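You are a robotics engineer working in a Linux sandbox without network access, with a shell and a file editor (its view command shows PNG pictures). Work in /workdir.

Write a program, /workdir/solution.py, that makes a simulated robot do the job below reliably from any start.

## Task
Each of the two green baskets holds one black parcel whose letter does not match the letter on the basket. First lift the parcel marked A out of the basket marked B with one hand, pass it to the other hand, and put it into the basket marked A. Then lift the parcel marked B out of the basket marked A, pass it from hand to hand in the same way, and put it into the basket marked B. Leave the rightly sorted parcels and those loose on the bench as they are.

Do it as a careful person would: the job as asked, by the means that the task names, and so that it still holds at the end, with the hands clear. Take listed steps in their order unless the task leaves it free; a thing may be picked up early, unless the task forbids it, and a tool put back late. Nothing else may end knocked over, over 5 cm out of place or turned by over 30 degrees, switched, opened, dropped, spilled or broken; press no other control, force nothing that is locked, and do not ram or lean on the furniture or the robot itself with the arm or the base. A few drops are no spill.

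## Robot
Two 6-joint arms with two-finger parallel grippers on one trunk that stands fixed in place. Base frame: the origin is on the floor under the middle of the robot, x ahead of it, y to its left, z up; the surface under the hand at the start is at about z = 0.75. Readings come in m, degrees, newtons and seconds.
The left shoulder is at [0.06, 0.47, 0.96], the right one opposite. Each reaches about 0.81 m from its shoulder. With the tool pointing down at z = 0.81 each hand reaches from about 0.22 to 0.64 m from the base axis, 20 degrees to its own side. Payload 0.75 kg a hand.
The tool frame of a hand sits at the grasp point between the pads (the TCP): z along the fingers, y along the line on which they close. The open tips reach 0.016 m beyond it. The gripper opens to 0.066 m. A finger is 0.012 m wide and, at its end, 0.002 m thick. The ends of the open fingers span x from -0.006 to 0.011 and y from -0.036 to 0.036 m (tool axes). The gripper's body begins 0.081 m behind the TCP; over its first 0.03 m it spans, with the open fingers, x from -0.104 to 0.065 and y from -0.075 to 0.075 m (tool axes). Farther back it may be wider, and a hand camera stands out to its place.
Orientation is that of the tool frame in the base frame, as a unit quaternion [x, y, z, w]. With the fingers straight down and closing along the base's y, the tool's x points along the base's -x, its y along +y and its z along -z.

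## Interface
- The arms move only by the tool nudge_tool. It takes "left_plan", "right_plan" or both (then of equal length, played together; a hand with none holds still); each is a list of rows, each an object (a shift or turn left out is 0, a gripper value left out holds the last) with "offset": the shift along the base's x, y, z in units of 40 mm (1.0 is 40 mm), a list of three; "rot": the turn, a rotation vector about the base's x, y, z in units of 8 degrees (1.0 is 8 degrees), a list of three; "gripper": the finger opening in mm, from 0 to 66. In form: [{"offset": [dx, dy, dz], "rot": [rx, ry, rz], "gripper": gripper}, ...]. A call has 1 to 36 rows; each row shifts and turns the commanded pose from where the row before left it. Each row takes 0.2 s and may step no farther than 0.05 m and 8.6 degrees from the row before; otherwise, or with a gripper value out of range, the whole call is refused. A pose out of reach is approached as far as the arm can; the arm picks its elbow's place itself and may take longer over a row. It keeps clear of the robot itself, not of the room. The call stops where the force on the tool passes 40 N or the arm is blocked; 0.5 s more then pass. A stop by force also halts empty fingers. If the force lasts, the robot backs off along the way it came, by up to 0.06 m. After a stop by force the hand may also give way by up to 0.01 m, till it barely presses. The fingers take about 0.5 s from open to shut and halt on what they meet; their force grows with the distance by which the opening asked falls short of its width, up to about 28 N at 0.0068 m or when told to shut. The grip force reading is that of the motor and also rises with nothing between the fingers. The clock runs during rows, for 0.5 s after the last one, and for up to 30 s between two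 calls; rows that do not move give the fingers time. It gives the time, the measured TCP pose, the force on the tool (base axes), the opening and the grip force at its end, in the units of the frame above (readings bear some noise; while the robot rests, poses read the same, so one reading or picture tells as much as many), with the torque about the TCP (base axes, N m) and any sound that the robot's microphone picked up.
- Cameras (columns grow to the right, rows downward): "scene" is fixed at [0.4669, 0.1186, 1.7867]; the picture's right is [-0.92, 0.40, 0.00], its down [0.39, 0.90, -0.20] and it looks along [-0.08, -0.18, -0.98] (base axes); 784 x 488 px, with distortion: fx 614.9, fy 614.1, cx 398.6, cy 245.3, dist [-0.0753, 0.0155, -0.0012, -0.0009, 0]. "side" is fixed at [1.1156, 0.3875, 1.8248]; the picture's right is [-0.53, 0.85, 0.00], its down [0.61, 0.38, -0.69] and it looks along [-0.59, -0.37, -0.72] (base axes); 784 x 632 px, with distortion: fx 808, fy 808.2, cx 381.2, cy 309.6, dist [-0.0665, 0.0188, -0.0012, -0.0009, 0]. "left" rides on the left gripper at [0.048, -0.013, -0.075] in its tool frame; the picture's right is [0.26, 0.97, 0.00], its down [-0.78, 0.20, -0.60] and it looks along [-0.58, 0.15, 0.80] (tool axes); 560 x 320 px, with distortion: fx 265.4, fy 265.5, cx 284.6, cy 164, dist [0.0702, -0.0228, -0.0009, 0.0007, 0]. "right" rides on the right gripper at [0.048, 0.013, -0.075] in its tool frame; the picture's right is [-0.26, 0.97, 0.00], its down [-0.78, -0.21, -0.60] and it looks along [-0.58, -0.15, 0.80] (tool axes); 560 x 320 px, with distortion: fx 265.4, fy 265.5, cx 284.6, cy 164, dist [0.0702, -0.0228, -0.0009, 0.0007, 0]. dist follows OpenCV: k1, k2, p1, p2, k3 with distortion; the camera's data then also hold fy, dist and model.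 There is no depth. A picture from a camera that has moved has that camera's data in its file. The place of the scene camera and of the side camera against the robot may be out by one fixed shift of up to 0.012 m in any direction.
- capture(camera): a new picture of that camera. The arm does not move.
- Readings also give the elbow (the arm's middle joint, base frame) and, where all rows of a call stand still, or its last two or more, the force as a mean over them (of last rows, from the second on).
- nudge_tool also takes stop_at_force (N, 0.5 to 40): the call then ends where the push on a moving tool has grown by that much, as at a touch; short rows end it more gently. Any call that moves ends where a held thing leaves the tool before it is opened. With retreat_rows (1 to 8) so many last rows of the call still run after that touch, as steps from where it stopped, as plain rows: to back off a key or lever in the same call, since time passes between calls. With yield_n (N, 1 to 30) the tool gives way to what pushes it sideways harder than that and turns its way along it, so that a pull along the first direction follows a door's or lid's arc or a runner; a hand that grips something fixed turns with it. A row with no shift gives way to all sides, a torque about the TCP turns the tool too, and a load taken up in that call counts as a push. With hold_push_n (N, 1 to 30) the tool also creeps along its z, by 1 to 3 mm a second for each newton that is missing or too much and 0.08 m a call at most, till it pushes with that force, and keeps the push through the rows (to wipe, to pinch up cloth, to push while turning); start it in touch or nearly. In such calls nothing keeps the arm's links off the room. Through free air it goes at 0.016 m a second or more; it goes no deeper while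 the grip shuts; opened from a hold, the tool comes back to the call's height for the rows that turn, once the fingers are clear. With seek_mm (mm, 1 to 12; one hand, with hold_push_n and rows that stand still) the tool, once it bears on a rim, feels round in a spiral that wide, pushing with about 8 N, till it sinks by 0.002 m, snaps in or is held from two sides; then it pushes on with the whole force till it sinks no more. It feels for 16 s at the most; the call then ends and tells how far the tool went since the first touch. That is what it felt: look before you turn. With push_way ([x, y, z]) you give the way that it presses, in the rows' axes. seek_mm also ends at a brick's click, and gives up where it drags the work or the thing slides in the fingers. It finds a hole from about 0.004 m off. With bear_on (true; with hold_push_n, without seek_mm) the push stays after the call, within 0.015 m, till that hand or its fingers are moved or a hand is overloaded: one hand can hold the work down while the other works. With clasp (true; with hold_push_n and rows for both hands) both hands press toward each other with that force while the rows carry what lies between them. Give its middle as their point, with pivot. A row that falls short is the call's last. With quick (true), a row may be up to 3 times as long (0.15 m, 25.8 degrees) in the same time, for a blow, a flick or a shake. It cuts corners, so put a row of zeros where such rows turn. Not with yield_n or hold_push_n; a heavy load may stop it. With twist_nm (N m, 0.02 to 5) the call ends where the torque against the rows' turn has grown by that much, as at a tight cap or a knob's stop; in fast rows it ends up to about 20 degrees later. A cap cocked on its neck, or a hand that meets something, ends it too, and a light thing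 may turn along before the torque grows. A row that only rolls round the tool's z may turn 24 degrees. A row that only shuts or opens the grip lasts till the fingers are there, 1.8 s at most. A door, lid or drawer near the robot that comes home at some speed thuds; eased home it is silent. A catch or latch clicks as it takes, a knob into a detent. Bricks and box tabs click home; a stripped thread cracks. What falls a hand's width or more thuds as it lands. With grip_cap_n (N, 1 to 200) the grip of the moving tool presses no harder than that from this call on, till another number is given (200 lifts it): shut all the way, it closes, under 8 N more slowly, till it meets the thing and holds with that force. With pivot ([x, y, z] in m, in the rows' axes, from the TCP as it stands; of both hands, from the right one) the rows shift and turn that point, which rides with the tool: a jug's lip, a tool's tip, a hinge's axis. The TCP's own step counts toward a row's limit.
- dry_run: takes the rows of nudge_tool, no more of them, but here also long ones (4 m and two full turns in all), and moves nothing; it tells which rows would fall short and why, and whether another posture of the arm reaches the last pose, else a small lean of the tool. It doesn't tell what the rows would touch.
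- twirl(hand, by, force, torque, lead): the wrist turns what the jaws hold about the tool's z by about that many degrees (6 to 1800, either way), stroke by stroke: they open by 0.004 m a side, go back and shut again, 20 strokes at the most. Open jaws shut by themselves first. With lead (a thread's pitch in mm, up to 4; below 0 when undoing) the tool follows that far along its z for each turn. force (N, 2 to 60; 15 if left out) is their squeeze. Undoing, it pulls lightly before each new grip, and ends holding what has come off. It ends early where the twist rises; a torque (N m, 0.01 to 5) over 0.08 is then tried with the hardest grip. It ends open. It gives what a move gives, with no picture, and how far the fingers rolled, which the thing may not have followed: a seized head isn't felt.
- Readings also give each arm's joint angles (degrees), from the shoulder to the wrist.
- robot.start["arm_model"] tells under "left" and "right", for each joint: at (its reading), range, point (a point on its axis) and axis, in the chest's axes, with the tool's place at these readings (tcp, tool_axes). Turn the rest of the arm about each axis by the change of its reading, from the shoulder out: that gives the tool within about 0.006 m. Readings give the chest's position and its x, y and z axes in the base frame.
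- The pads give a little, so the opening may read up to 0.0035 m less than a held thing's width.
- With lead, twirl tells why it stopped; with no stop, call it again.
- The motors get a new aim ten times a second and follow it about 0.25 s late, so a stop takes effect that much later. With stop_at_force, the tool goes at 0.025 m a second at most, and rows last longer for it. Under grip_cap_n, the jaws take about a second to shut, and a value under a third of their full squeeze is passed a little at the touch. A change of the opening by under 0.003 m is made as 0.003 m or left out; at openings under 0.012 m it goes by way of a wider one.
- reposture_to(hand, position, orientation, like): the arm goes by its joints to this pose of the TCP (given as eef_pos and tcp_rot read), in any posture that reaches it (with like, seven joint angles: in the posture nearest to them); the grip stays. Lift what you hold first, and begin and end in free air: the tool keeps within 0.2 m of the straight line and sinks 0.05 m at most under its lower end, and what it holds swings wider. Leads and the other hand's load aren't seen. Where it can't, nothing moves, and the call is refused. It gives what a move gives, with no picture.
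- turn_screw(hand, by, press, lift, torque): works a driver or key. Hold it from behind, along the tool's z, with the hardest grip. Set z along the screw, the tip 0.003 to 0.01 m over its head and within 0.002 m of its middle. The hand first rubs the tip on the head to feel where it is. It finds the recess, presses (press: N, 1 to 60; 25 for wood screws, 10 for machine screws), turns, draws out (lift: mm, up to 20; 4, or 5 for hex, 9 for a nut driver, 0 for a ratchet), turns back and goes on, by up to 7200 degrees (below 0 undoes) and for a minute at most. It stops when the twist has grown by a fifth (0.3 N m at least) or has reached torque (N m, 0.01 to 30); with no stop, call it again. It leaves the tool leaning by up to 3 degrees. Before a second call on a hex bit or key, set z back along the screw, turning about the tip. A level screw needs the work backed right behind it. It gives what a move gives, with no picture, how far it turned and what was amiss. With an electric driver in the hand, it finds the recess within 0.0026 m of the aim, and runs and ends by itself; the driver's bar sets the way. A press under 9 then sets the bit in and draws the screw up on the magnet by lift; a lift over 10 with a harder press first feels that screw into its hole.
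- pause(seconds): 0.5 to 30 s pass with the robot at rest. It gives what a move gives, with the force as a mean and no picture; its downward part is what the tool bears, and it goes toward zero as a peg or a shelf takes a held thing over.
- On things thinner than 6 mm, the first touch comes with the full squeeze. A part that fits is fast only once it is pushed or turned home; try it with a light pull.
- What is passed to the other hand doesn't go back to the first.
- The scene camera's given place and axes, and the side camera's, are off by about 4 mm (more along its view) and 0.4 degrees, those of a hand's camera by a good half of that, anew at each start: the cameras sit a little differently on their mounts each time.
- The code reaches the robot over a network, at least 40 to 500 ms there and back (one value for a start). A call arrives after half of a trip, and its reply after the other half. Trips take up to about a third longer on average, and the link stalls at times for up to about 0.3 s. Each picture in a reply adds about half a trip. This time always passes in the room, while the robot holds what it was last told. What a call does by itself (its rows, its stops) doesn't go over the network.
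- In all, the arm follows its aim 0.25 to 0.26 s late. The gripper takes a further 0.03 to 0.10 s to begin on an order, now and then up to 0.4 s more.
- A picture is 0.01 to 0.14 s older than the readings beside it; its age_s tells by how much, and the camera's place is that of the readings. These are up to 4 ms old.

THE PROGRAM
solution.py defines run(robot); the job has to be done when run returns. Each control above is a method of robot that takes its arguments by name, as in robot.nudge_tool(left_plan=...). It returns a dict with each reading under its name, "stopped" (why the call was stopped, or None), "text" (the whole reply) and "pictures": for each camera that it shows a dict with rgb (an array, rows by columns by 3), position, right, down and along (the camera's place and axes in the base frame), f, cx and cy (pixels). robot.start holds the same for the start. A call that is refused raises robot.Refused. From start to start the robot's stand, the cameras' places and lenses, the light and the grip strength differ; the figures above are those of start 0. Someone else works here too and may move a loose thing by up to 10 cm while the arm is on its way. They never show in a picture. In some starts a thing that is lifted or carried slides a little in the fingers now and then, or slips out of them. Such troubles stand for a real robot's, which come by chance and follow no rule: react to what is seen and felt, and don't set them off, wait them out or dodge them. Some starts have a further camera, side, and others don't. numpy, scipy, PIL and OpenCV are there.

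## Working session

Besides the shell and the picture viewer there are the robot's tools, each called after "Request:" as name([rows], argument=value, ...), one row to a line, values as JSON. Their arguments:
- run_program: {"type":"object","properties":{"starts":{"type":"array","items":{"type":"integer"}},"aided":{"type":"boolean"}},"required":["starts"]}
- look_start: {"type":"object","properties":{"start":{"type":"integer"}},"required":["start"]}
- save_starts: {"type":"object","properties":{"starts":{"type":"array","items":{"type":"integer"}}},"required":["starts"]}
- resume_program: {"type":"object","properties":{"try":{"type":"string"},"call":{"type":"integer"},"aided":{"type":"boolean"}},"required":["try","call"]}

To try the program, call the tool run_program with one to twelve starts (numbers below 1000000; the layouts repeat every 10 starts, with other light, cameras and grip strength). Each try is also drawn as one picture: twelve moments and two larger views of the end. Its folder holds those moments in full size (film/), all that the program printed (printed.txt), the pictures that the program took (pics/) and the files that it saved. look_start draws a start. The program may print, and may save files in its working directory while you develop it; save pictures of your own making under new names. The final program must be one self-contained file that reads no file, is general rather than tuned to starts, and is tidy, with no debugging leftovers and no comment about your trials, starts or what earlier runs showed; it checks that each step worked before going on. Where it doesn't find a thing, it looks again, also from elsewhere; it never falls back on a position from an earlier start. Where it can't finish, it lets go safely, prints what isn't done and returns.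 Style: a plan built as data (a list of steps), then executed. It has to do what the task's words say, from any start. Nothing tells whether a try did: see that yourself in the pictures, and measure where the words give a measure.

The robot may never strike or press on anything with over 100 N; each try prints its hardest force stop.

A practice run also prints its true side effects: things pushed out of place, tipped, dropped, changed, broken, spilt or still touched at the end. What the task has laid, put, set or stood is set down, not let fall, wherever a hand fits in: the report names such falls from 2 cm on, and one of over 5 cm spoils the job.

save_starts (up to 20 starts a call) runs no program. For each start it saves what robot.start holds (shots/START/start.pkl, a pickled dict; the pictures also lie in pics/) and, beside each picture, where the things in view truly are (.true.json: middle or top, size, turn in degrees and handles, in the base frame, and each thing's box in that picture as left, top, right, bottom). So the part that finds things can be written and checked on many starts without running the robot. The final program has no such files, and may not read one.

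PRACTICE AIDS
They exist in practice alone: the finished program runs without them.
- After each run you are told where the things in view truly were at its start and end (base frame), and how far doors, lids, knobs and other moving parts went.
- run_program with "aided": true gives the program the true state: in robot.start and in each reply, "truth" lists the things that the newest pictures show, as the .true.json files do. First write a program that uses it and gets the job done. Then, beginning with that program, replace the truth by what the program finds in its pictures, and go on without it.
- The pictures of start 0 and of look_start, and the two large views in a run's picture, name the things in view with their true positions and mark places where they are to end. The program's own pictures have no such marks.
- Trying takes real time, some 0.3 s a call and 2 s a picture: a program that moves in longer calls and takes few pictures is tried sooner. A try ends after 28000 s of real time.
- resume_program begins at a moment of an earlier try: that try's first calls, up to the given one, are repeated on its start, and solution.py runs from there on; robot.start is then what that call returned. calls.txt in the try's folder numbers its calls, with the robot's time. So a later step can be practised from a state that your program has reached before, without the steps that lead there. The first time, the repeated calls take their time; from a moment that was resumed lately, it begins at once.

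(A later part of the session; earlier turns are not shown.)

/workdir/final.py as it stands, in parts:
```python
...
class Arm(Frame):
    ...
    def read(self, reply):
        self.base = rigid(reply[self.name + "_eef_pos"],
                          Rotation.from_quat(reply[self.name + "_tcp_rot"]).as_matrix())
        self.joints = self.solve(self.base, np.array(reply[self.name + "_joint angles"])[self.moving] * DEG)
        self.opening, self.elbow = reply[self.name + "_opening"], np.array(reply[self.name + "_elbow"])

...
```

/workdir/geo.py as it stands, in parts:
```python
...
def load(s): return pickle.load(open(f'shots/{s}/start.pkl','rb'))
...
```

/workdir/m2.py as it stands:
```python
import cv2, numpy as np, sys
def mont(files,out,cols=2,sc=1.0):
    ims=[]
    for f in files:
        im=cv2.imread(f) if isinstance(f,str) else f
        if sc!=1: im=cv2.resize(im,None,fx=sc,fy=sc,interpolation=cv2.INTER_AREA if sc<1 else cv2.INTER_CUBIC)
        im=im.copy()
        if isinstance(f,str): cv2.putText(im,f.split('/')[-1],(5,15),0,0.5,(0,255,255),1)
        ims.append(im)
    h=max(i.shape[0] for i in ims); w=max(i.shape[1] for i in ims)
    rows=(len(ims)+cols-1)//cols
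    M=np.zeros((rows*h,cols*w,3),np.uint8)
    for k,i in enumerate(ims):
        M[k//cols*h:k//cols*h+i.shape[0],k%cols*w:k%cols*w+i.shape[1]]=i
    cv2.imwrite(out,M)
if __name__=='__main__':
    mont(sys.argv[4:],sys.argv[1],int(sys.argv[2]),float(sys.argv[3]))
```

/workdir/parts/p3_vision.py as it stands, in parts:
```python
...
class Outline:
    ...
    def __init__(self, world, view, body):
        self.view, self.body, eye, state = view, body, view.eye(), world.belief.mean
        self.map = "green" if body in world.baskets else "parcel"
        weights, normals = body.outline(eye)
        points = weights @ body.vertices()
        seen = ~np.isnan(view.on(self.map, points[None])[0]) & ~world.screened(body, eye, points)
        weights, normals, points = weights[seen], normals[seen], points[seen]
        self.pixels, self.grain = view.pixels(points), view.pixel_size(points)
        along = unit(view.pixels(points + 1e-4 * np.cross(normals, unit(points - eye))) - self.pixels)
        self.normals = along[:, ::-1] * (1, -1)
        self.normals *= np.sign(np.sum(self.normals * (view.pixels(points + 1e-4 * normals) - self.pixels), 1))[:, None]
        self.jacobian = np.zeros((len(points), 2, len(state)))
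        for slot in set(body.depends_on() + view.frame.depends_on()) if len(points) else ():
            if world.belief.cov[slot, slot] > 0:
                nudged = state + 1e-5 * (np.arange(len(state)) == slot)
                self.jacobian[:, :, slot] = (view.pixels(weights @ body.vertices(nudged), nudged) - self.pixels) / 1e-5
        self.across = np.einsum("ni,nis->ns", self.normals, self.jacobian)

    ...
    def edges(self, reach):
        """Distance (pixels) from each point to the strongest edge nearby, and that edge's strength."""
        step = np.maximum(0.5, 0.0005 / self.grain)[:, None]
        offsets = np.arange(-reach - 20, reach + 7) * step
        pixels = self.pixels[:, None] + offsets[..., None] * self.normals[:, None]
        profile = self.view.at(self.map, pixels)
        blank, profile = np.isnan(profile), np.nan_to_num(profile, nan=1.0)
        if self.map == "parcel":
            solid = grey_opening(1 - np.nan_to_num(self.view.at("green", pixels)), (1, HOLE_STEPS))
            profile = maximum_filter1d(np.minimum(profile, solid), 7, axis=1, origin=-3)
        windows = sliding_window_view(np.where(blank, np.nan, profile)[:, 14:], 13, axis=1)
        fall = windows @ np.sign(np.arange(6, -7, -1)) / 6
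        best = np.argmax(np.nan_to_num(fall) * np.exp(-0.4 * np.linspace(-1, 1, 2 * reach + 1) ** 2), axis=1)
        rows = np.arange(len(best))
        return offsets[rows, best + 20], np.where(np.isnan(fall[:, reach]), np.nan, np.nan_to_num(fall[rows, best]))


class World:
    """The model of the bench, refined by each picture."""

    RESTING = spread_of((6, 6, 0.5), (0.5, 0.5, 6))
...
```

View /workdir/runs/011_start5/film.png

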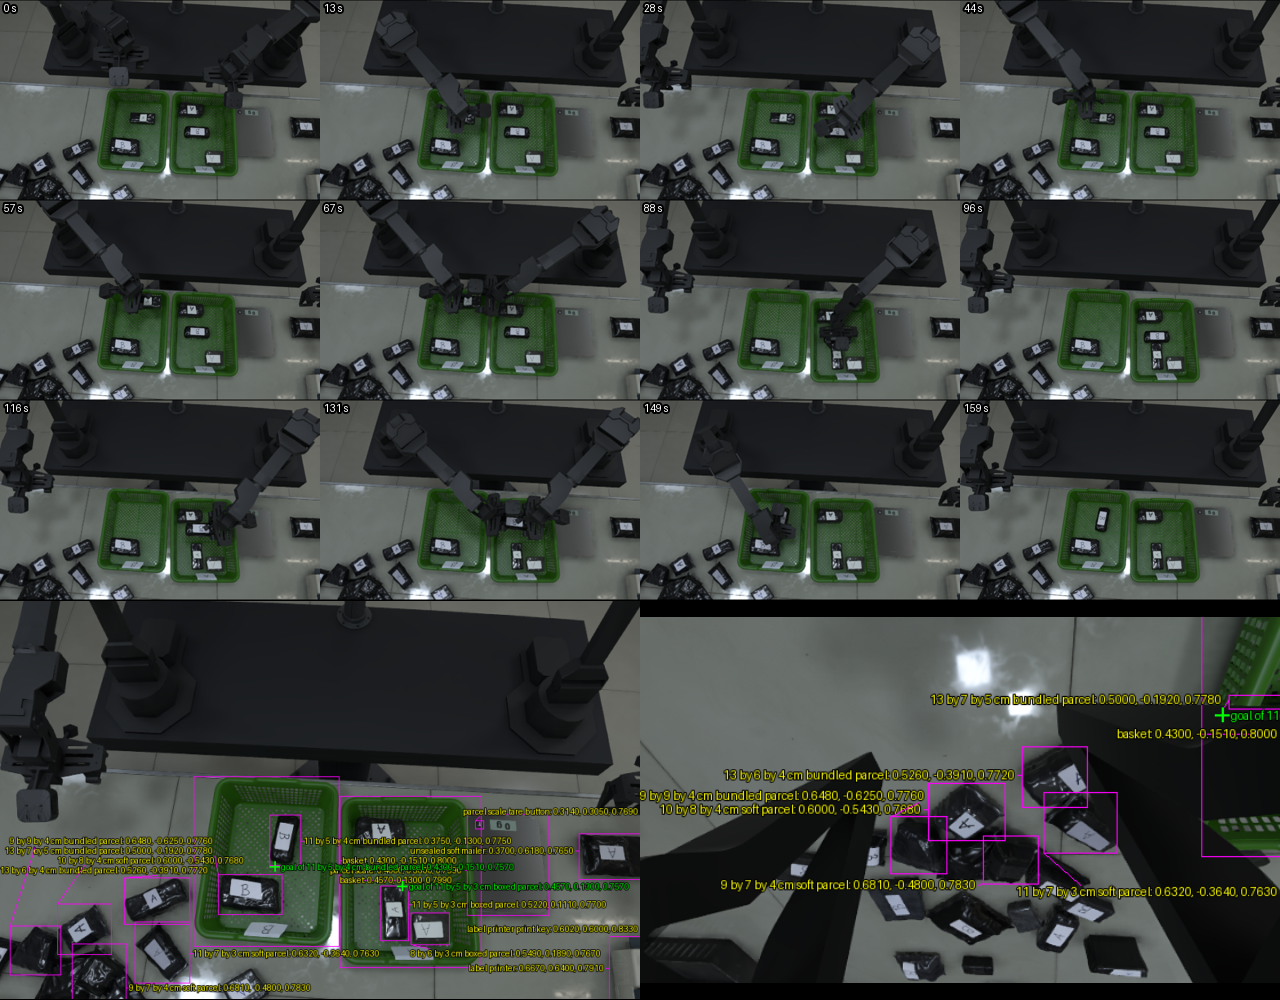

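```bash
cd /workdir && cat > t_truth.py <<'E'
import pickle,sys,numpy as np
L=pickle.load(open(sys.argv[1]+'/log.pkl','rb')); a,b=int(sys.argv[2]),int(sys.argv[3])
for i,(n,kw,r) in enumerate(L):
    if a<=i<=b:
        T=r.get('truth'); T=(T['things'] if isinstance(T,dict) else T) or []
        s=' | '.join(f"{t['name'][:12]} {np.round(np.array(t['centre'])*1000).astype(int)} y{t['yaw']} t{t.get('tilt')}" for t in T if 'centre' in t and (t['name'].startswith('basket') or t['name'].startswith('11 by 5') or (len(sys.argv)>4 and abs(t['centre'][1])<0.28)))
        if n=='capture': print(i,n,kw,s)
        else: print(i,n,r['time_s'],np.round(np.array(r['left_eef_pos'])*1000),np.round(np.array(r['right_eef_pos'])*1000),r['left_opening'],r['right_opening'],r['stopped'],r.get('sound',''),'\n     ',s)
E
python t_truth.py runs/011_start5 50 63 | cut -c1-260; python m2.py view/a.png 2 1 runs/011_start5/o054_left.jpg runs/011_start5/o056_left.jpg runs/011_start5/o045_left.jpg runs/011_start5/o063_scene.jpg
```

```text
50 nudge_tool 70.3 [341. -66. 917.] [ 345. -135.  923.] 0.0455 0.0657 None  
      11 by 5 by 3 [ 345 -103  909] y-87.0 t2 | basket [430 130 799] y-90.0 t0 | 11 by 5 by 4 [420 110 775] y-90.0 t0 | basket [ 430 -151  800] y-90.0 t0
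51 nudge_tool 71.8 [340. -66. 917.] [ 347. -192.  931.] 0.0455 0.0657 None  
      11 by 5 by 3 [ 345 -103  909] y-87.0 t2 | basket [430 130 799] y-90.0 t0 | 11 by 5 by 4 [420 110 775] y-90.0 t0 | basket [ 430 -151  800] y-90.0 t0
52 nudge_tool 77.0 [498.  91. 948.] [ 347. -192.  931.] 0.0455 0.0657 None  
      11 by 5 by 3 [526  94 919] y-1.0 t24 | basket [430 130 799] y-90.0 t0 | 11 by 5 by 4 [420 110 775] y-90.0 t0 | basket [ 430 -151  800] y-90.0 t0
53 nudge_tool 80.6 [498.  91. 948.] [ 361. -466. 1027.] 0.0455 0.0657 None  
      11 by 5 by 3 [526  94 919] y0.0 t24 | basket [430 130 799] y-90.0 t0 | 11 by 5 by 4 [420 110 775] y-90.0 t0 | basket [ 430 -151  800] y-90.0 t0
54 capture {'camera': 'left'} 11 by 5 by 3 [526  94 919] y0.0 t24 | basket [430 130 799] y-90.0 t0 | 11 by 5 by 4 [420 110 775] y-90.0 t0 | basket [ 430 -151  800] y-90.0 t0
55 nudge_tool 82.6 [497.  99. 892.] [ 360. -466. 1027.] 0.0455 0.0657 None  
      11 by 5 by 3 [528 104 865] y1.0 t19 | basket [430 130 799] y-90.0 t0 | 11 by 5 by 4 [420 110 775] y-90.0 t0 | basket [ 430 -151  800] y-90.0 t0
56 capture {'camera': 'left'} 11 by 5 by 3 [528 104 865] y2.0 t19 | basket [430 130 799] y-90.0 t0 | 11 by 5 by 4 [420 110 775] y-90.0 t0 | basket [ 430 -151  800] y-90.0 t0
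57 nudge_tool 85.2 [501.  99. 846.] [ 360. -466. 1027.] 0.0455 0.0657 None  
      11 by 5 by 3 [537 108 825] y2.0 t7 | basket [452 130 799] y-88.0 t0 | 11 by 5 by 4 [443 109 775] y-88.0 t0 | basket [ 430 -151  800] y-90.0 t0
58 nudge_tool 88.4 [484. 101. 787.] [ 360. -466. 1027.] 0.0455 0.0657 None  
      11 by 5 by 3 [521 111 771] y4.0 t2 | basket [457 130 799] y-88.0 t0 | 11 by 5 by 4 [441 109 775] y-86.0 t0 | basket [ 430 -151  800] y-90.0 t0
59 nudge_tool 89.2 [484. 100. 787.] [ 360. -466. 1027.] 0.0455 0.0657 None  
      11 by 5 by 3 [521 111 771] y4.0 t2 | basket [457 130 799] y-88.0 t0 | 11 by 5 by 4 [441 109 775] y-86.0 t0 | basket [ 430 -151  800] y-90.0 t0
60 nudge_tool 90.7 [484. 101. 786.] [ 360. -466. 1028.] 0.0568 0.0657 None  
      11 by 5 by 3 [522 111 770] y4.0 t0 | basket [457 130 799] y-88.0 t0 | 11 by 5 by 4 [441 109 775] y-87.0 t0 | basket [ 430 -151  800] y-90.0 t0
61 nudge_tool 92.7 [484.  99. 846.] [ 360. -466. 1028.] 0.0568 0.0657 None  
      11 by 5 by 3 [522 111 770] y4.0 t0 | basket [457 130 799] y-88.0 t0 | 11 by 5 by 4 [439 109 775] y-87.0 t0 | basket [ 430 -151  800] y-90.0 t0
62 nudge_tool 95.9 [ 365.  468. 1031.] [ 360. -466. 1028.] 0.0568 0.0657 None  
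      11 by 5 by 3 [522 111 770] y4.0 t0 | basket [457 130 799] y-88.0 t0 | 11 by 5 by 4 [439 109 775] y-87.0 t0 | basket [ 430 -151  800] y-90.0 t0
63 capture {'camera': 'scene'} 11 by 5 by 3 [522 111 770] y4.0 t0 | basket [457 130 799] y-88.0 t0 | 11 by 5 by 4 [439 109 775] y-87.0 t0 | basket [ 430 -151  800] y-90.0 t0
```

View /workdir/view/a.png

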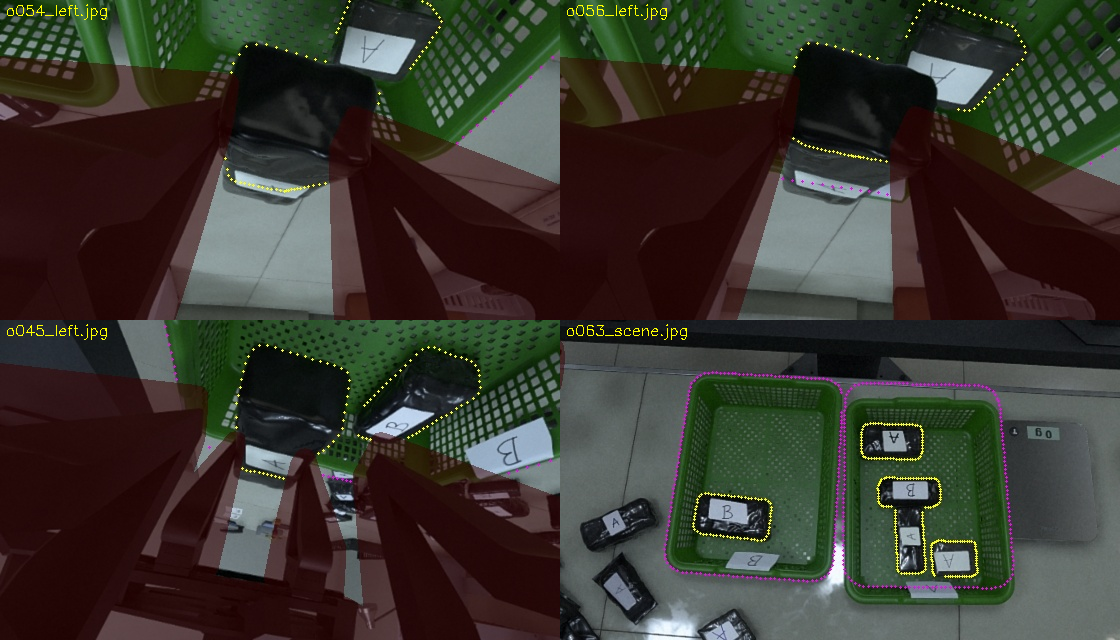

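```bash
cd /workdir && cat t_seq.py devlib.py; for s in 2 3 6; do echo "--- $s"; grep -v "^    mv" runs/011_start$s/out.txt | sed -n '/== hand_over/,$p' | cut -c1-230 | grep -E "place|left err|right err|letters|==" ; done
```

```text
# vision-only replay of whole logged runs; -v prints each look, -o N,M draws those looks
from devlib import *
args=sys.argv[1:]; V='-v' in args; O=[]
if '-o' in args: i=args.index('-o'); O=[int(x) for x in args[i+1].split(',')]; del args[i:i+2]
S=build(('p1_base','p2_arms','p3_vision','p4_plan','p5_job')); mm=lambda v:np.round(np.array(v)*1000).astype(int)
ims=[]; ALL=[]
for f in [a for a in args if a[0]!='-']:
    L=pickle.load(open(f+'/log.pkl','rb')); w=S.World(L[0][2]); survey=True; lost=None; tg=[]; worst=[]; low=[]
    for i,(n,kw,r) in enumerate(L):
        if n=='nudge_tool':
            for a in w.arms:
                rows=kw.get(a.name+'_plan'); g=rows and rows[0].get('gripper')
                if rows and g is None: a.aim=(a.joints,a.slack); a.arrive(r)
                else: a.read(r)
                held=[p for p in w.parcels if p.parent is a]
                if g is not None and w.parcels and survey:
                    survey=False; print(f,' '.join(f'{b.looks_like_a:.2f}{mm(b.size()) if b in w.parcels else ""}' for b in w.baskets+sorted(w.parcels,key=lambda p:p.middle()[0])),mm(w.floor()-.004))
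                if g==0 and a.opening>0.02:
                    p=min(w.parcels,key=lambda p:np.linalg.norm(p.middle()-a.pose()[:3,3])); tg.append(p)
                    grip=S.inverse(p.pose())@a.pose(); grip=S.rigid(rotation=S.about(2,np.pi*(grip[0,0]<0)))@grip
                    p.attach(a,S.inverse(S.grip_pose(*S.grip_numbers(grip))),S.Job.HELD)
                elif held and (g or a.opening<0.012):
                    p=held[0]; m=p.middle(); h=S.heading(p.pose()[:3,0]); p.attach(w.bench,S.rigid((*m[:2],.004),S.about(2,h)),w.RESTING)
                    if not g: lost=p
        elif n=='capture':
            c=kw['camera']; v=w.view(c,r['pictures'][c]); m={}
            if not w.baskets: w.find_baskets(v)
            elif lost:
                ok=w.retrieve(v,lost); print('   retrieve',i,ok,mm(lost.middle()),mm(lost.size())); lost=None if ok else lost
            else:
                for p in w.parcels:
                    if p.parent in w.arms and c!='scene': w.belief.loosen(p.slots,S.Job.SLIDE)
                m=w.update(v)
            if survey: w.discover(v); w.read_letters(v)
            T=[t for t in things(r.get('truth') or []) if 'size' in t and 'parcel' in t['name']]; ex=''
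            for p in w.parcels:
                if p in m and T:
                    t=min(T,key=lambda t:np.linalg.norm(p.middle()-t['centre'])); d=p.middle()-t['centre']; tilt=np.degrees(np.arccos(min(1,p.pose()[2,2])))
                    if np.linalg.norm(d)<0.04:
                        if p.parent in w.arms: ex+=f" | held d{mm(d)} tilt{tilt:.0f}/{t['tilt']} sz{mm(p.size())}"; worst.append(round(tilt-min(t['tilt'],180-t['tilt'])))
                        ALL.append((m[p],*d,*((p.size()-t['size'])[1:]),p.parent in w.arms))
                    if m[p]<0.7: low.append((i,mm(p.size()[0]).item(),round(m[p].item(),2)))
            if V: print('  ',i,c,' '.join(f'{mm(b.size()[0])}:{x:.2f}' for b,x in m.items()),ex)
            if i in O: ims.append(crop(overlay(S,w,v,r['pictures'][c]['rgb'],f'{i} {c}'),w,v))
    print('    end sizes',*[mm(p.size()) for p in dict.fromkeys(tg)],'tilt errs',worst,'low',low)
A=np.array(ALL); print('match',A[:,0].mean().round(3),'mean d,dW,dH',mm(A[:,1:6].mean(0)),'sd',mm(A[:,1:6].std(0)))
if ims: mont(ims,'view/a.png',3)
import pickle, sys, types, numpy as np, cv2, time
from m2 import mont
def build(files=('p1_base','p2_arms','p3_vision')):
    m=types.ModuleType('sol'); sys.modules['sol']=m
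    src=''.join(open(f'/workdir/parts/{f}.py').read() for f in files)
    open('/tmp/sol_src.py','w').write(src)
    exec(compile(src,'/tmp/sol_src.py','exec'),m.__dict__); return m
def things(T): return (T['things'] if isinstance(T,dict) else T) or []
def overlay(S,w,view,rgb,text=''):
    im=rgb[...,::-1].copy(); im[np.isnan(view.maps['green'])]//=2; im[np.isnan(view.maps['green']),2]+=30
    for o in w.outlines(view,w.baskets+w.parcels):
        for p in o.pixels: cv2.circle(im,tuple(int(round(x)) for x in p),1,(0,255,255) if o.body in w.parcels else (255,0,255),-1)
    cv2.putText(im,text,(5,15),0,0.5,(255,255,0),1)
    return im
def report(S,w,T):
    out=[]
    for b in w.baskets+w.parcels:
        c=b.middle(); c2=[t for t in T if 'size' in t and (t['name']=='basket')==(b in w.baskets)]
        t=min(c2,key=lambda t:np.linalg.norm(c-t['centre']))
        yaw=np.degrees(S.heading(b.pose()[:3,0]))-t['yaw']+(90 if b in w.baskets else 0)
        out.append(f"{t['name'][:13]:13s} d{np.round((c-t['centre'])*1000).astype(int)} yaw{(yaw+90)%180-90:5.1f} size{np.round(b.shape()*1000).astype(int)} A{b.looks_like_a:5.2f}")
    return '\n'.join(out)
def crop(im,w=None,view=None):
    if im.shape[0]==320: return im
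    c=view.pixels(np.mean([b.middle() for b in w.baskets],0)[None])[0]
    x=int(np.clip(c[0]-245,0,im.shape[1]-490)); y=int(np.clip(c[1]-165,0,im.shape[0]-330))
    return im[y:y+320,x:x+490]
def replay(S,f,each):
    L=pickle.load(open(f+'/log.pkl','rb')); w=S.World(L[0][2]); T={}
    for n,kw,r in L:
        for t in things(r.get('truth') or []): T.setdefault((t['name'],round(t['centre'][1],1)),t)
    for n,kw,r in L[1:]:
        if n=='nudge_tool':
            for a in w.arms:
                if a.name+'_plan' in kw: a.aim=(a.joints,a.slack); a.arrive(r)
                else: a.read(r)
        elif n=='capture':
            c=kw['camera']; each(w,c,w.view(c,r['pictures'][c]),r['pictures'][c]['rgb'])
    return w,list(T.values())
--- 2
== hand_over call 32 t=52
  look 34 right err[-3  0  1][ 0.3 -2.7 -0.2] K0:0.65 p104:1.00  | p104 d[-1 -2  2] yaw-1 tilt3/1 sz[104  44  39]
  look 39 left err[2 1 5][1.2 5.3 0.9] K0:0.79 p132:0.78 p104:1.00  | p104 d[-1 -3  3] yaw-1 tilt4/3 sz[105  45  36]
  look 41 left err[ 2 -1  6][1.6 4.4 1. ] K0:0.79 p132:0.89 p104:0.82  | p104 d[ 0 -3  4] yaw-0 tilt5/3 sz[105  45  35]
  look 43 left err[ 3 -1  5][0.9 3.8 0. ] K0:1.00 p132:0.92 p104:0.90  | p104 d[ 0 -2  3] yaw-0 tilt6/3 sz[105  45  35]
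== set_down call 49 t=71
  place cost 1.54 at [ 75 -43] ang [ 80.5 -10.5  15.4] grip [32 24] 40.9
  look 52 left err[ 2 -3  1][3.9 2.4 2.2] K0:1.00 p114:0.81 p104:0.77  | p104 d[-1  5  6] yaw-3 tilt15/15 sz[105  45  35]
  place cost 1.44 at [ 86 -44] ang [88.5 -8.9 15.1] grip [31 24] 38.9
  look 54 left err[ 2 -3  2][3.2 2.1 1.6] K0:0.80 p132:0.28 p108:0.94 p104:0.89  | p108 d[ 0 -3  3] yaw1 tilt0/0 sz[107  48  38] | p104 d[-2  5  5] yaw-1 tilt17/18 sz[105  45  35]
  place cost 1.39 at [ 85 -45] ang [87.9 -9.7 13.5] grip [31 24] 38.3
== confirm call 60 t=92
== lift_out call 62 t=96
  look 66 left err[-3 -4 -5][-1.3 -7.7  0.4] p114:0.83 p108:1.00 K1:1.00  | p108 d[-1 -2  3] yaw1 tilt0/0 sz[107  48  39]
  look 69 left err[-3 -1 -5][-2.3 -6.   1. ] p114:0.76 p108:1.00  | p108 d[-1 -2  3] yaw1 tilt0/0 sz[107  48  39]
== hand_over call 74 t=115
  look 76 left err[-1 -1 -3][-0.5 -6.   1.5] K1:0.83 p114:1.00 p72:0.96 
  look 81 right err[1 2 3][-0.3  2.3 -1.8] K1:0.57 p108:0.87 p72:1.00  | p108 d[-1 -4  2] yaw-0 tilt4/1 sz[106  48  39]
  look 84 right err[1 2 3][-0.4  2.  -1.8] K1:0.44 p108:0.74 p72:1.00  | p108 d[-1 -4  3] yaw-0 tilt5/1 sz[106  48  38]
  look 86 right err[1 2 4][-0.6  1.9 -2.2] K1:0.50 p108:0.74 p72:1.00  | p108 d[-1 -4  2] yaw-0 tilt4/1 sz[107  48  38]
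== set_down call 92 t=134
  place cost 0.07 at [-47  22] ang [-11.   -0.   11.9] grip [32 28] 40.0
  look 96 right err[1 1 2][-1.5  1.4 -0.3] p108:0.91  | p108 d[ 4  0 -7] yaw-0 tilt21/8 sz[107  48  36]
  place cost 0.09 at [-50  22] ang [-10.8   0.1  18.4] grip [36 30] 48.7
  look 98 right err[1 1 2][-1.3  1.2 -0.2] p108:0.91  | p108 d[ 5  1 -7] yaw-2 tilt19/5 sz[107  48  36]
  place cost 0.10 at [-49  29] ang [-13.5   0.   19.1] grip [36 30] 49.3
== confirm call 103 t=155
--- 3
== hand_over call 31 t=53
  look 33 right err[-2 -2  0][ 0.4 -1.2 -2. ] p132:0.88 p104:1.00 p68:0.80  | p104 d[6 4 1] yaw0 tilt0/0 sz[107  48  40]
  look 38 left err[-2  1 -5][-3.1 -3.6  0.6] K0:0.90 p132:0.98 p108:0.97  | p108 d[3 2 0] yaw-1 tilt4/4 sz[108  46  33]
  look 40 left err[-3  1 -3][-2.7 -3.7  0.9] K0:0.81 p132:0.97 p108:0.98  | p108 d[ 3  3 -1] yaw-1 tilt4/4 sz[107  45  34]
  look 42 left err[-3  2 -2][-2.8 -4.1  1.1] K0:0.74 p132:0.95 p108:0.88  | p108 d[ 3  3 -2] yaw-1 tilt5/4 sz[107  45  34]
== set_down call 48 t=76
  place cost 1.85 at [ 86 -46] ang [ 87.4 -11.3  14. ] grip [34 24] 36.9
  look 51 left err[ 0  1 -3][-2.5 -3.8  2.6] K0:1.00 p108:0.80  | p108 d[ 1  4 -1] yaw-3 tilt17/19 sz[107  45  34]
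  place cost 1.60 at [ 86 -46] ang [ 87.4 -11.3  14. ] grip [33 25] 36.7
  look 53 left err[ 0  2 -4][-2.8 -3.6  1.6] K0:0.84 p132:0.39 p104:0.90 p108:0.94  | p104 d[5 3 0] yaw0 tilt0/0 sz[107  48  40] | p108 d[1 4 1] yaw-2 tilt18/19 sz[107  45  34]
  place cost 1.61 at [ 87 -47] ang [ 88.2 -10.6  14.7] grip [33 25] 36.6
== confirm call 59 t=96
== lift_out call 61 t=100
  look 66 left err[ 5 -6  1][-0.9  2.7  0.5] p112:0.71 p104:1.00  | p104 d[4 4 0] yaw0 tilt0/0 sz[107  48  40]
  look 68 left err[ 6 -5 -1][-1.1  2.6  0.3] p112:0.61 p104:0.97  | p104 d[4 4 0] yaw0 tilt0/0 sz[107  48  40]
== hand_over call 73 t=119
  look 75 left err[ 7 -4 -4][1.7 2.4 1.1] p112:1.00 K1:0.88 
  look 80 right err[-1 -1  1][ 0.3 -0.6 -1.8] K1:0.62 p104:0.72 p68:0.87  | p104 d[4 1 3] yaw-2 tilt2/4 sz[107  48  40]
  look 82 right err[-2 -2  1][ 0.6 -0.4 -2.6] K1:0.48 p104:0.71 p68:0.86  | p104 d[3 0 4] yaw-2 tilt2/4 sz[107  48  40]
  look 84 right err[-1 -2  1][ 0.6 -0.4 -3.2] K1:0.57 p104:0.94 p68:0.93  | p104 d[ 3 -1  5] yaw-2 tilt6/4 sz[107  48  40]
== set_down call 90 t=137
  place cost 0.04 at [-58  35] ang [-27.9  -0.    6.3] grip [33 30] 34.3
  look 93 right err[-1 -1  0][ 0.  -0.4 -1. ] p104:0.43  | p104 d[2 1 5] yaw-4 tilt4/8 sz[107  48  40]
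  place cost 0.04 at [-58  34] ang [-28.5  -0.    6.4] grip [32 30] 34.2
  look 95 right err[-1 -1  0][ 0.4 -1.3 -1.2] p104:0.91  | p104 d[1 3 3] yaw-3 tilt10/10 sz[107  48  39]
  place cost 0.04 at [-72  31] ang [-54.   -0.2   6.8] grip [34 31] 38.7
== confirm call 101 t=157
--- 6
== hand_over call 33 t=58
  look 35 right err[-1  1  1][-0.3 -1.6 -0.7] K0:0.95 p108:1.00  | p108 d[ 0  2 -1] yaw1 tilt3/0 sz[109  45  31]
  look 40 left err[3 2 0][ 2.1 -0.2  0. ] K0:0.73 p128:0.86 p108:0.85  | p108 d[1 2 0] yaw1 tilt1/2 sz[109  45  31]
  look 42 left err[4 4 1][ 2.2 -0.1 -0.6] K0:0.60 p128:0.94 p108:0.78  | p108 d[1 1 0] yaw0 tilt2/2 sz[109  45  32]
  look 44 left err[4 4 2][ 2.1 -0.4 -0.9] K0:0.65 p128:0.89 p108:0.77  | p108 d[1 1 0] yaw0 tilt2/2 sz[109  45  32]
== set_down call 50 t=79
  place cost 1.93 at [ 69 -43] ang [ 77.8 -10.3  15.1] grip [33 24] 39.6
  look 53 left err[ 4  0 -3][ 2.8 -3.2  0.7] K0:1.00 p108:0.88 p108:0.93  | p108 d[-1  5  4] yaw-1 tilt15/16 sz[109  45  32]
  place cost 1.86 at [ 72 -44] ang [ 79.8 -10.9  15. ] grip [33 25] 39.4
  look 55 left err[ 5  1 -3][ 2.9 -2.3 -0.9] K0:1.00 p128:0.54 p104:0.79 p108:1.00  | p104 d[2 0 1] yaw-0 tilt0/0 sz[105  48  41] | p108 d[-1  4  6] yaw0 tilt19/20 sz[109  45  32]
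  place cost 1.90 at [ 73 -43] ang [ 79.8 -10.9  15. ] grip [34 25] 40.2
== confirm call 60 t=101
== lift_out call 62 t=105
  look 68 left err[-1 -5 -6][-3.3 -2.4 -0.2] p108:0.93 p104:1.00 K1:1.00  | p104 d[2 0 0] yaw-0 tilt0/0 sz[105  48  41]
  look 70 left err[-3 -5 -6][-2.8 -2.1 -0.1] p108:0.95 p104:1.00  | p104 d[1 0 1] yaw-0 tilt0/0 sz[105  48  42]
== hand_over call 75 t=126
  look 77 left err[-1 -2 -3][-2.8 -1.6  0.4] K1:0.78 p72:0.95 p108:0.81  | p108 d[ 1 -1  1] yaw-1 tilt0/0 sz[109  45  32]
  look 82 right err[1 1 1][ 0.5 -1.  -1.3] K1:0.68 p104:0.86 p72:0.98  | p104 d[ 1 -2 -1] yaw-0 tilt0/3 sz[105  48  41]
  look 84 right err[1 1 2][ 0.6 -1.4 -0.7] K1:0.74 p104:0.85 p72:0.97  | p104 d[ 1 -2 -1] yaw-0 tilt0/3 sz[105  48  40]
  look 86 right err[1 0 3][ 0.9 -2.  -0.4] K1:0.87 p104:0.78 p72:1.00  | p104 d[ 1 -3 -2] yaw-0 tilt1/3 sz[105  48  40]
== set_down call 92 t=146
  place cost 0.10 at [-56  35] ang [-25.3   0.   12.4] grip [32 27] 37.7
  look 97 right err[0 0 1][ 0.3 -0.8 -0.2] p104:0.58  | p104 d[ 4 -1  1] yaw-0 tilt12/10 sz[105  48  40]
  place cost 0.07 at [-55  35] ang [-24.9   0.   10.8] grip [31 28] 36.3
  look 99 right err[0 0 1][ 0.3 -0.7 -0.1] p104:0.63  | p104 d[ 6 -2  9] yaw-0 tilt3/9 sz[105  48  41]
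  place cost 0.09 at [-54  21] ang [-12.9   0.    7.6] grip [28 26] 27.7
== confirm call 104 t=168
```

```bash
cd /workdir && python m2.py view/a.png 3 0.9 runs/011_start2/o0{86,96,98}_right.jpg runs/011_start3/o0{84,93,95}_right.jpg runs/011_start6/o0{86,97,99}_right.jpg runs/011_start6/o0{44,53,55}_left.jpg
```

```text
(no output)
```

View /workdir/view/a.png

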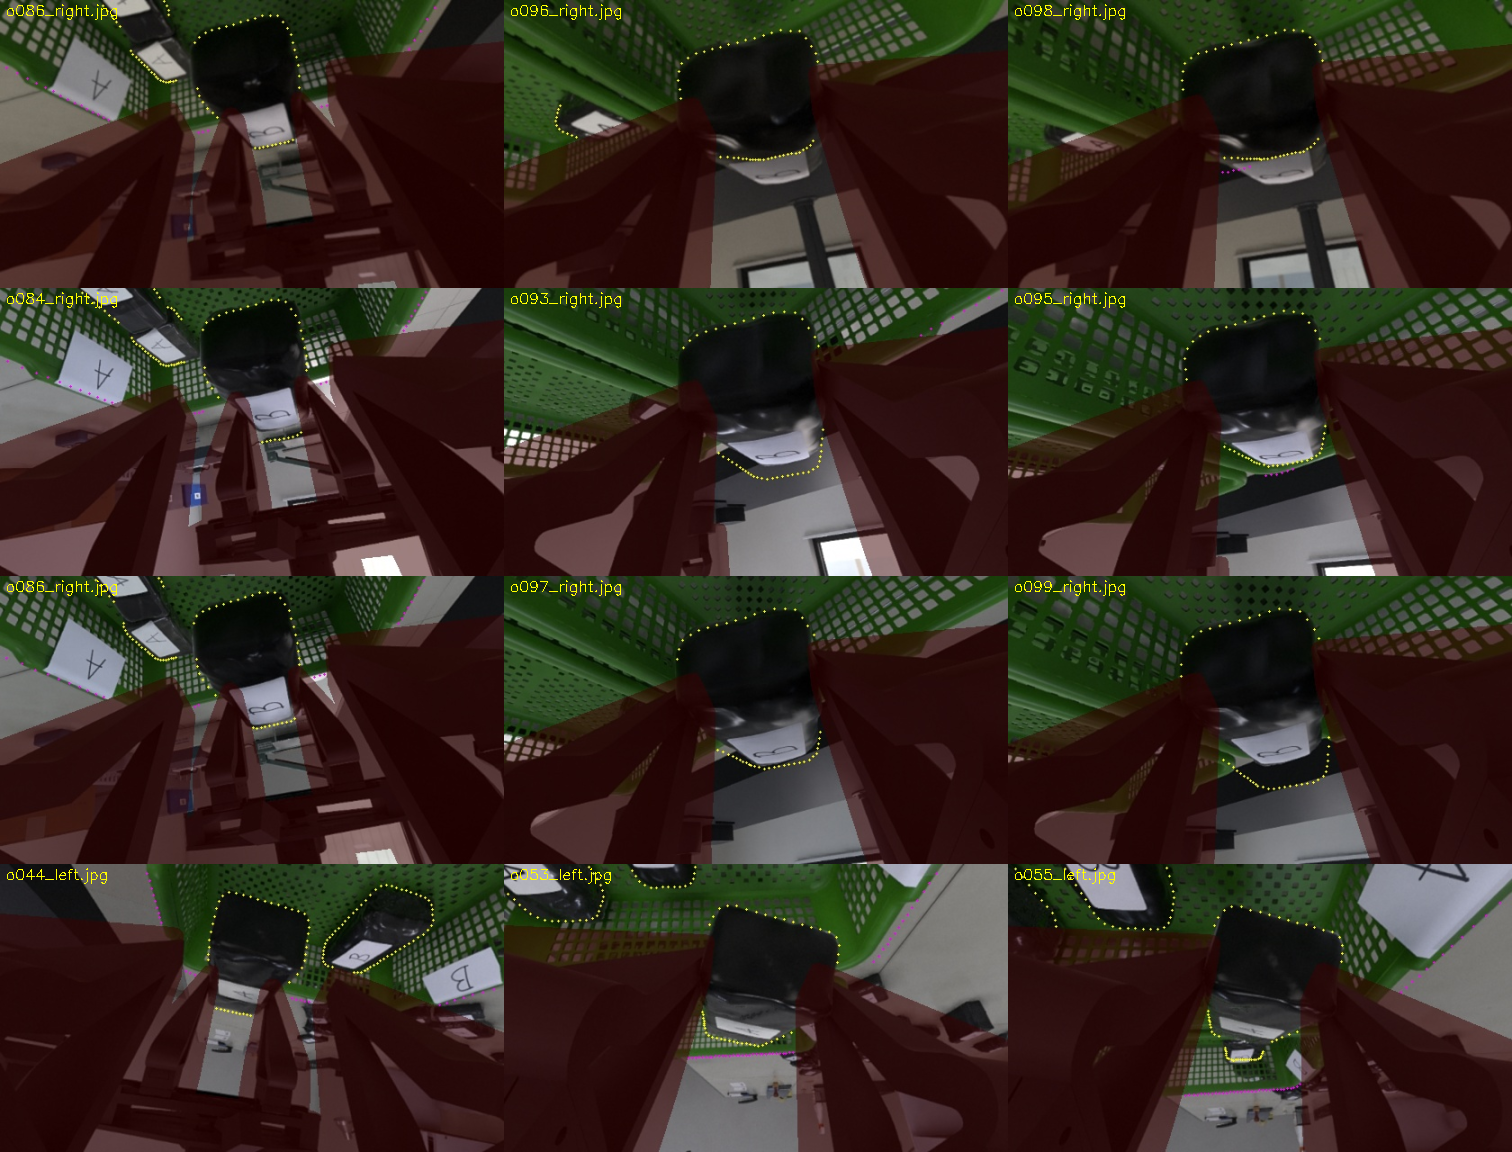

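```bash
cd /workdir && python t_seq.py runs/010_start{0,1} runs/011_start{2,3,5,6} | cut -c1-250 > /tmp/before.txt & 
cd /workdir && sleep 3 && python - <<'E'
import re
p='parts/p3_vision.py'; s=open(p).read()
s=s.replace("""        self.map = "green" if body in world.baskets else "parcel"
""","""        self.map, self.held = "green" if body in world.baskets else "parcel", body.parent in world.arms
""")
s=s.replace("""        fall = windows @ np.sign(np.arange(6, -7, -1)) / 6
        best = np.argmax(np.nan_to_num(fall) * np.exp(-0.4 * np.linspace(-1, 1, 2 * reach + 1) ** 2), axis=1)
        rows = np.arange(len(best))
        return offsets[rows, best + 20], np.where(np.isnan(fall[:, reach]), np.nan, np.nan_to_num(fall[rows, best]))
""","""        fall = windows @ np.sign(np.arange(6, -7, -1)) / 6
        judged = ~np.isnan(fall[:, reach])
        if self.held:
            against_green = windows[..., 9:].mean(-1) < 0.2
            fall, judged = fall * against_green, judged & against_green.any(1)
        fall, rows = np.nan_to_num(fall), np.arange(len(fall))
        best = np.argmax(fall * np.exp(-0.4 * np.linspace(-1, 1, 2 * reach + 1) ** 2), axis=1)
        return offsets[rows, best + 20], np.where(judged, fall[rows, best], np.nan)
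""")
open(p,'w').write(s)
E
python t_seq.py runs/010_start{0,1} runs/011_start{2,3,5,6} | cut -c1-250 > /tmp/after.txt; wait; cat /tmp/before.txt; echo; cat /tmp/after.txt; nproc
```

```text
runs/010_start0 -0.41 0.57 0.99[110  60  39] 0.86[106  46  33] -0.61[108  48  35] -0.49[126  68  36] 0.32[73 60 33] 756
    end sizes [108  46  34] [108  48  35] tilt errs [-2, -3, -2, -2, -2, -4, 2, 0, 5, 7, -6, -5] low [(81, 108, 0.7), (92, 74, 0.62)]
runs/010_start1 -0.73 0.48 0.74[107  57  45] 0.77[109  45  34] -0.62[106  48  40] -0.40[125  65  45] 0.57[72 58 34] 751
    end sizes [110  44  33] [106  48  35] tilt errs [3, 1, -1, -1, 0, 0, -1, 1, -1, 0, 10, -11, -3] low [(95, 106, 0.68)]
runs/011_start2 -0.51 0.56 1.03[109  60  45] 0.80[104  44  41] -0.94[107  48  39] -0.30[128  66  37] 0.78[75 59 27] 753
    end sizes [107  45  34] [107  48  36] tilt errs [1, 0, 2, 2, 3, 0, -1, 3, 3, 2, 12, 14] low [(54, 128, 0.32)]
runs/011_start3 -0.47 0.60 1.03[109  59  45] 0.81[108  46  33] -0.72[106  48  42] -0.42[128  67  39] 1.24[75 61 31] 752
    end sizes [109  45  34] [107  48  39] tilt errs [0, 0, 1, 1, -2, -1, -1, -1, 2, -4, 0] low [(53, 124, 0.65), (66, 110, 0.68), (68, 110, 0.61), (93, 107, 0.43)]
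runs/011_start5 -0.74 0.43 1.01[108  60  44] 0.70[109  45  33] -0.47[106  47  42] -0.46[127  67  38] 0.58[71 58 34] 750
    end sizes [108  44  32] [106  48  39] tilt errs [1, 1, 3, 2, 9, 6, 18, 0, 1, 2, 2, -4, -1] low [(54, 109, 0.42), (94, 107, 0.49)]
runs/011_start6 -0.77 0.47 1.04[107  57  43] 0.81[109  45  31] -0.65[106  48  39] -0.51[123  67  43] 0.45[73 59 35] 751
    end sizes [109  45  33] [105  46  40] tilt errs [3, -1, 0, 0, 0, -1, -1, -2, -3, -3, -2, 2, -7] low [(97, 105, 0.58), (99, 105, 0.63)]
match 0.936 mean d,dW,dH [ 1  0  2 -3 -1] sd [4 3 3 2 5]

runs/010_start0 -0.41 0.57 0.99[110  60  39] 0.86[106  46  33] -0.61[108  48  35] -0.49[126  68  36] 0.32[73 60 33] 756
    end sizes [108  46  34] [108  48  35] tilt errs [-2, -3, -3, -3, -3, -4, 3, 0, -4, -3] low [(42, 126, 0.69), (92, 126, 0.67)]
runs/010_start1 -0.73 0.48 0.74[107  57  45] 0.77[109  45  34] -0.62[106  48  40] -0.40[125  65  45] 0.57[72 58 34] 751
    end sizes [109  45  32] [106  48  38] tilt errs [3, 2, -1, 0, 0, -1, -2, -1, 0, 0, -6, -3] low []
runs/011_start2 -0.51 0.56 1.04[109  60  45] 0.76[104  44  41] -0.96[107  48  39] -0.30[128  66  37] 0.77[75 59 27] 753
    end sizes [107  45  34] [107  48  37] tilt errs [1, -1, -1, -1, -1, 0, -1, 2, 2, 2, 3, 3] low [(54, 128, 0.33)]
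runs/011_start3 -0.47 0.60 1.03[109  59  45] 0.82[108  46  33] -0.74[106  48  42] -0.42[128  67  39] 1.23[75 61 31] 752
    end sizes [109  45  34] [107  48  39] tilt errs [0, 0, 2, 2, -2, -1, -1, -1, 0, -2, 0] low [(53, 124, 0.62), (68, 110, 0.56)]
runs/011_start5 -0.74 0.44 0.99[108  60  44] 0.76[109  45  33] -0.47[106  47  42] -0.46[127  67  37] 0.58[71 58 34] 751
    end sizes [108  44  34] [106  49  39] tilt errs [1, 1, 0, 0, 0, 0, 0, 1, 1, -4, -1] low []
runs/011_start6 -0.78 0.46 1.02[107  57  43] 0.80[109  45  31] -0.63[106  48  39] -0.51[123  67  43] 0.45[73 59 35] 751
    end sizes [109  45  32] [105  48  39] tilt errs [3, -1, -1, 0, 0, 0, -1, -2, -2, -3, -2, 3, 5] low [(55, 123, 0.58)]
match 0.96 mean d,dW,dH [ 1  0  2 -3 -2] sd [4 4 3 2 5]
2
```

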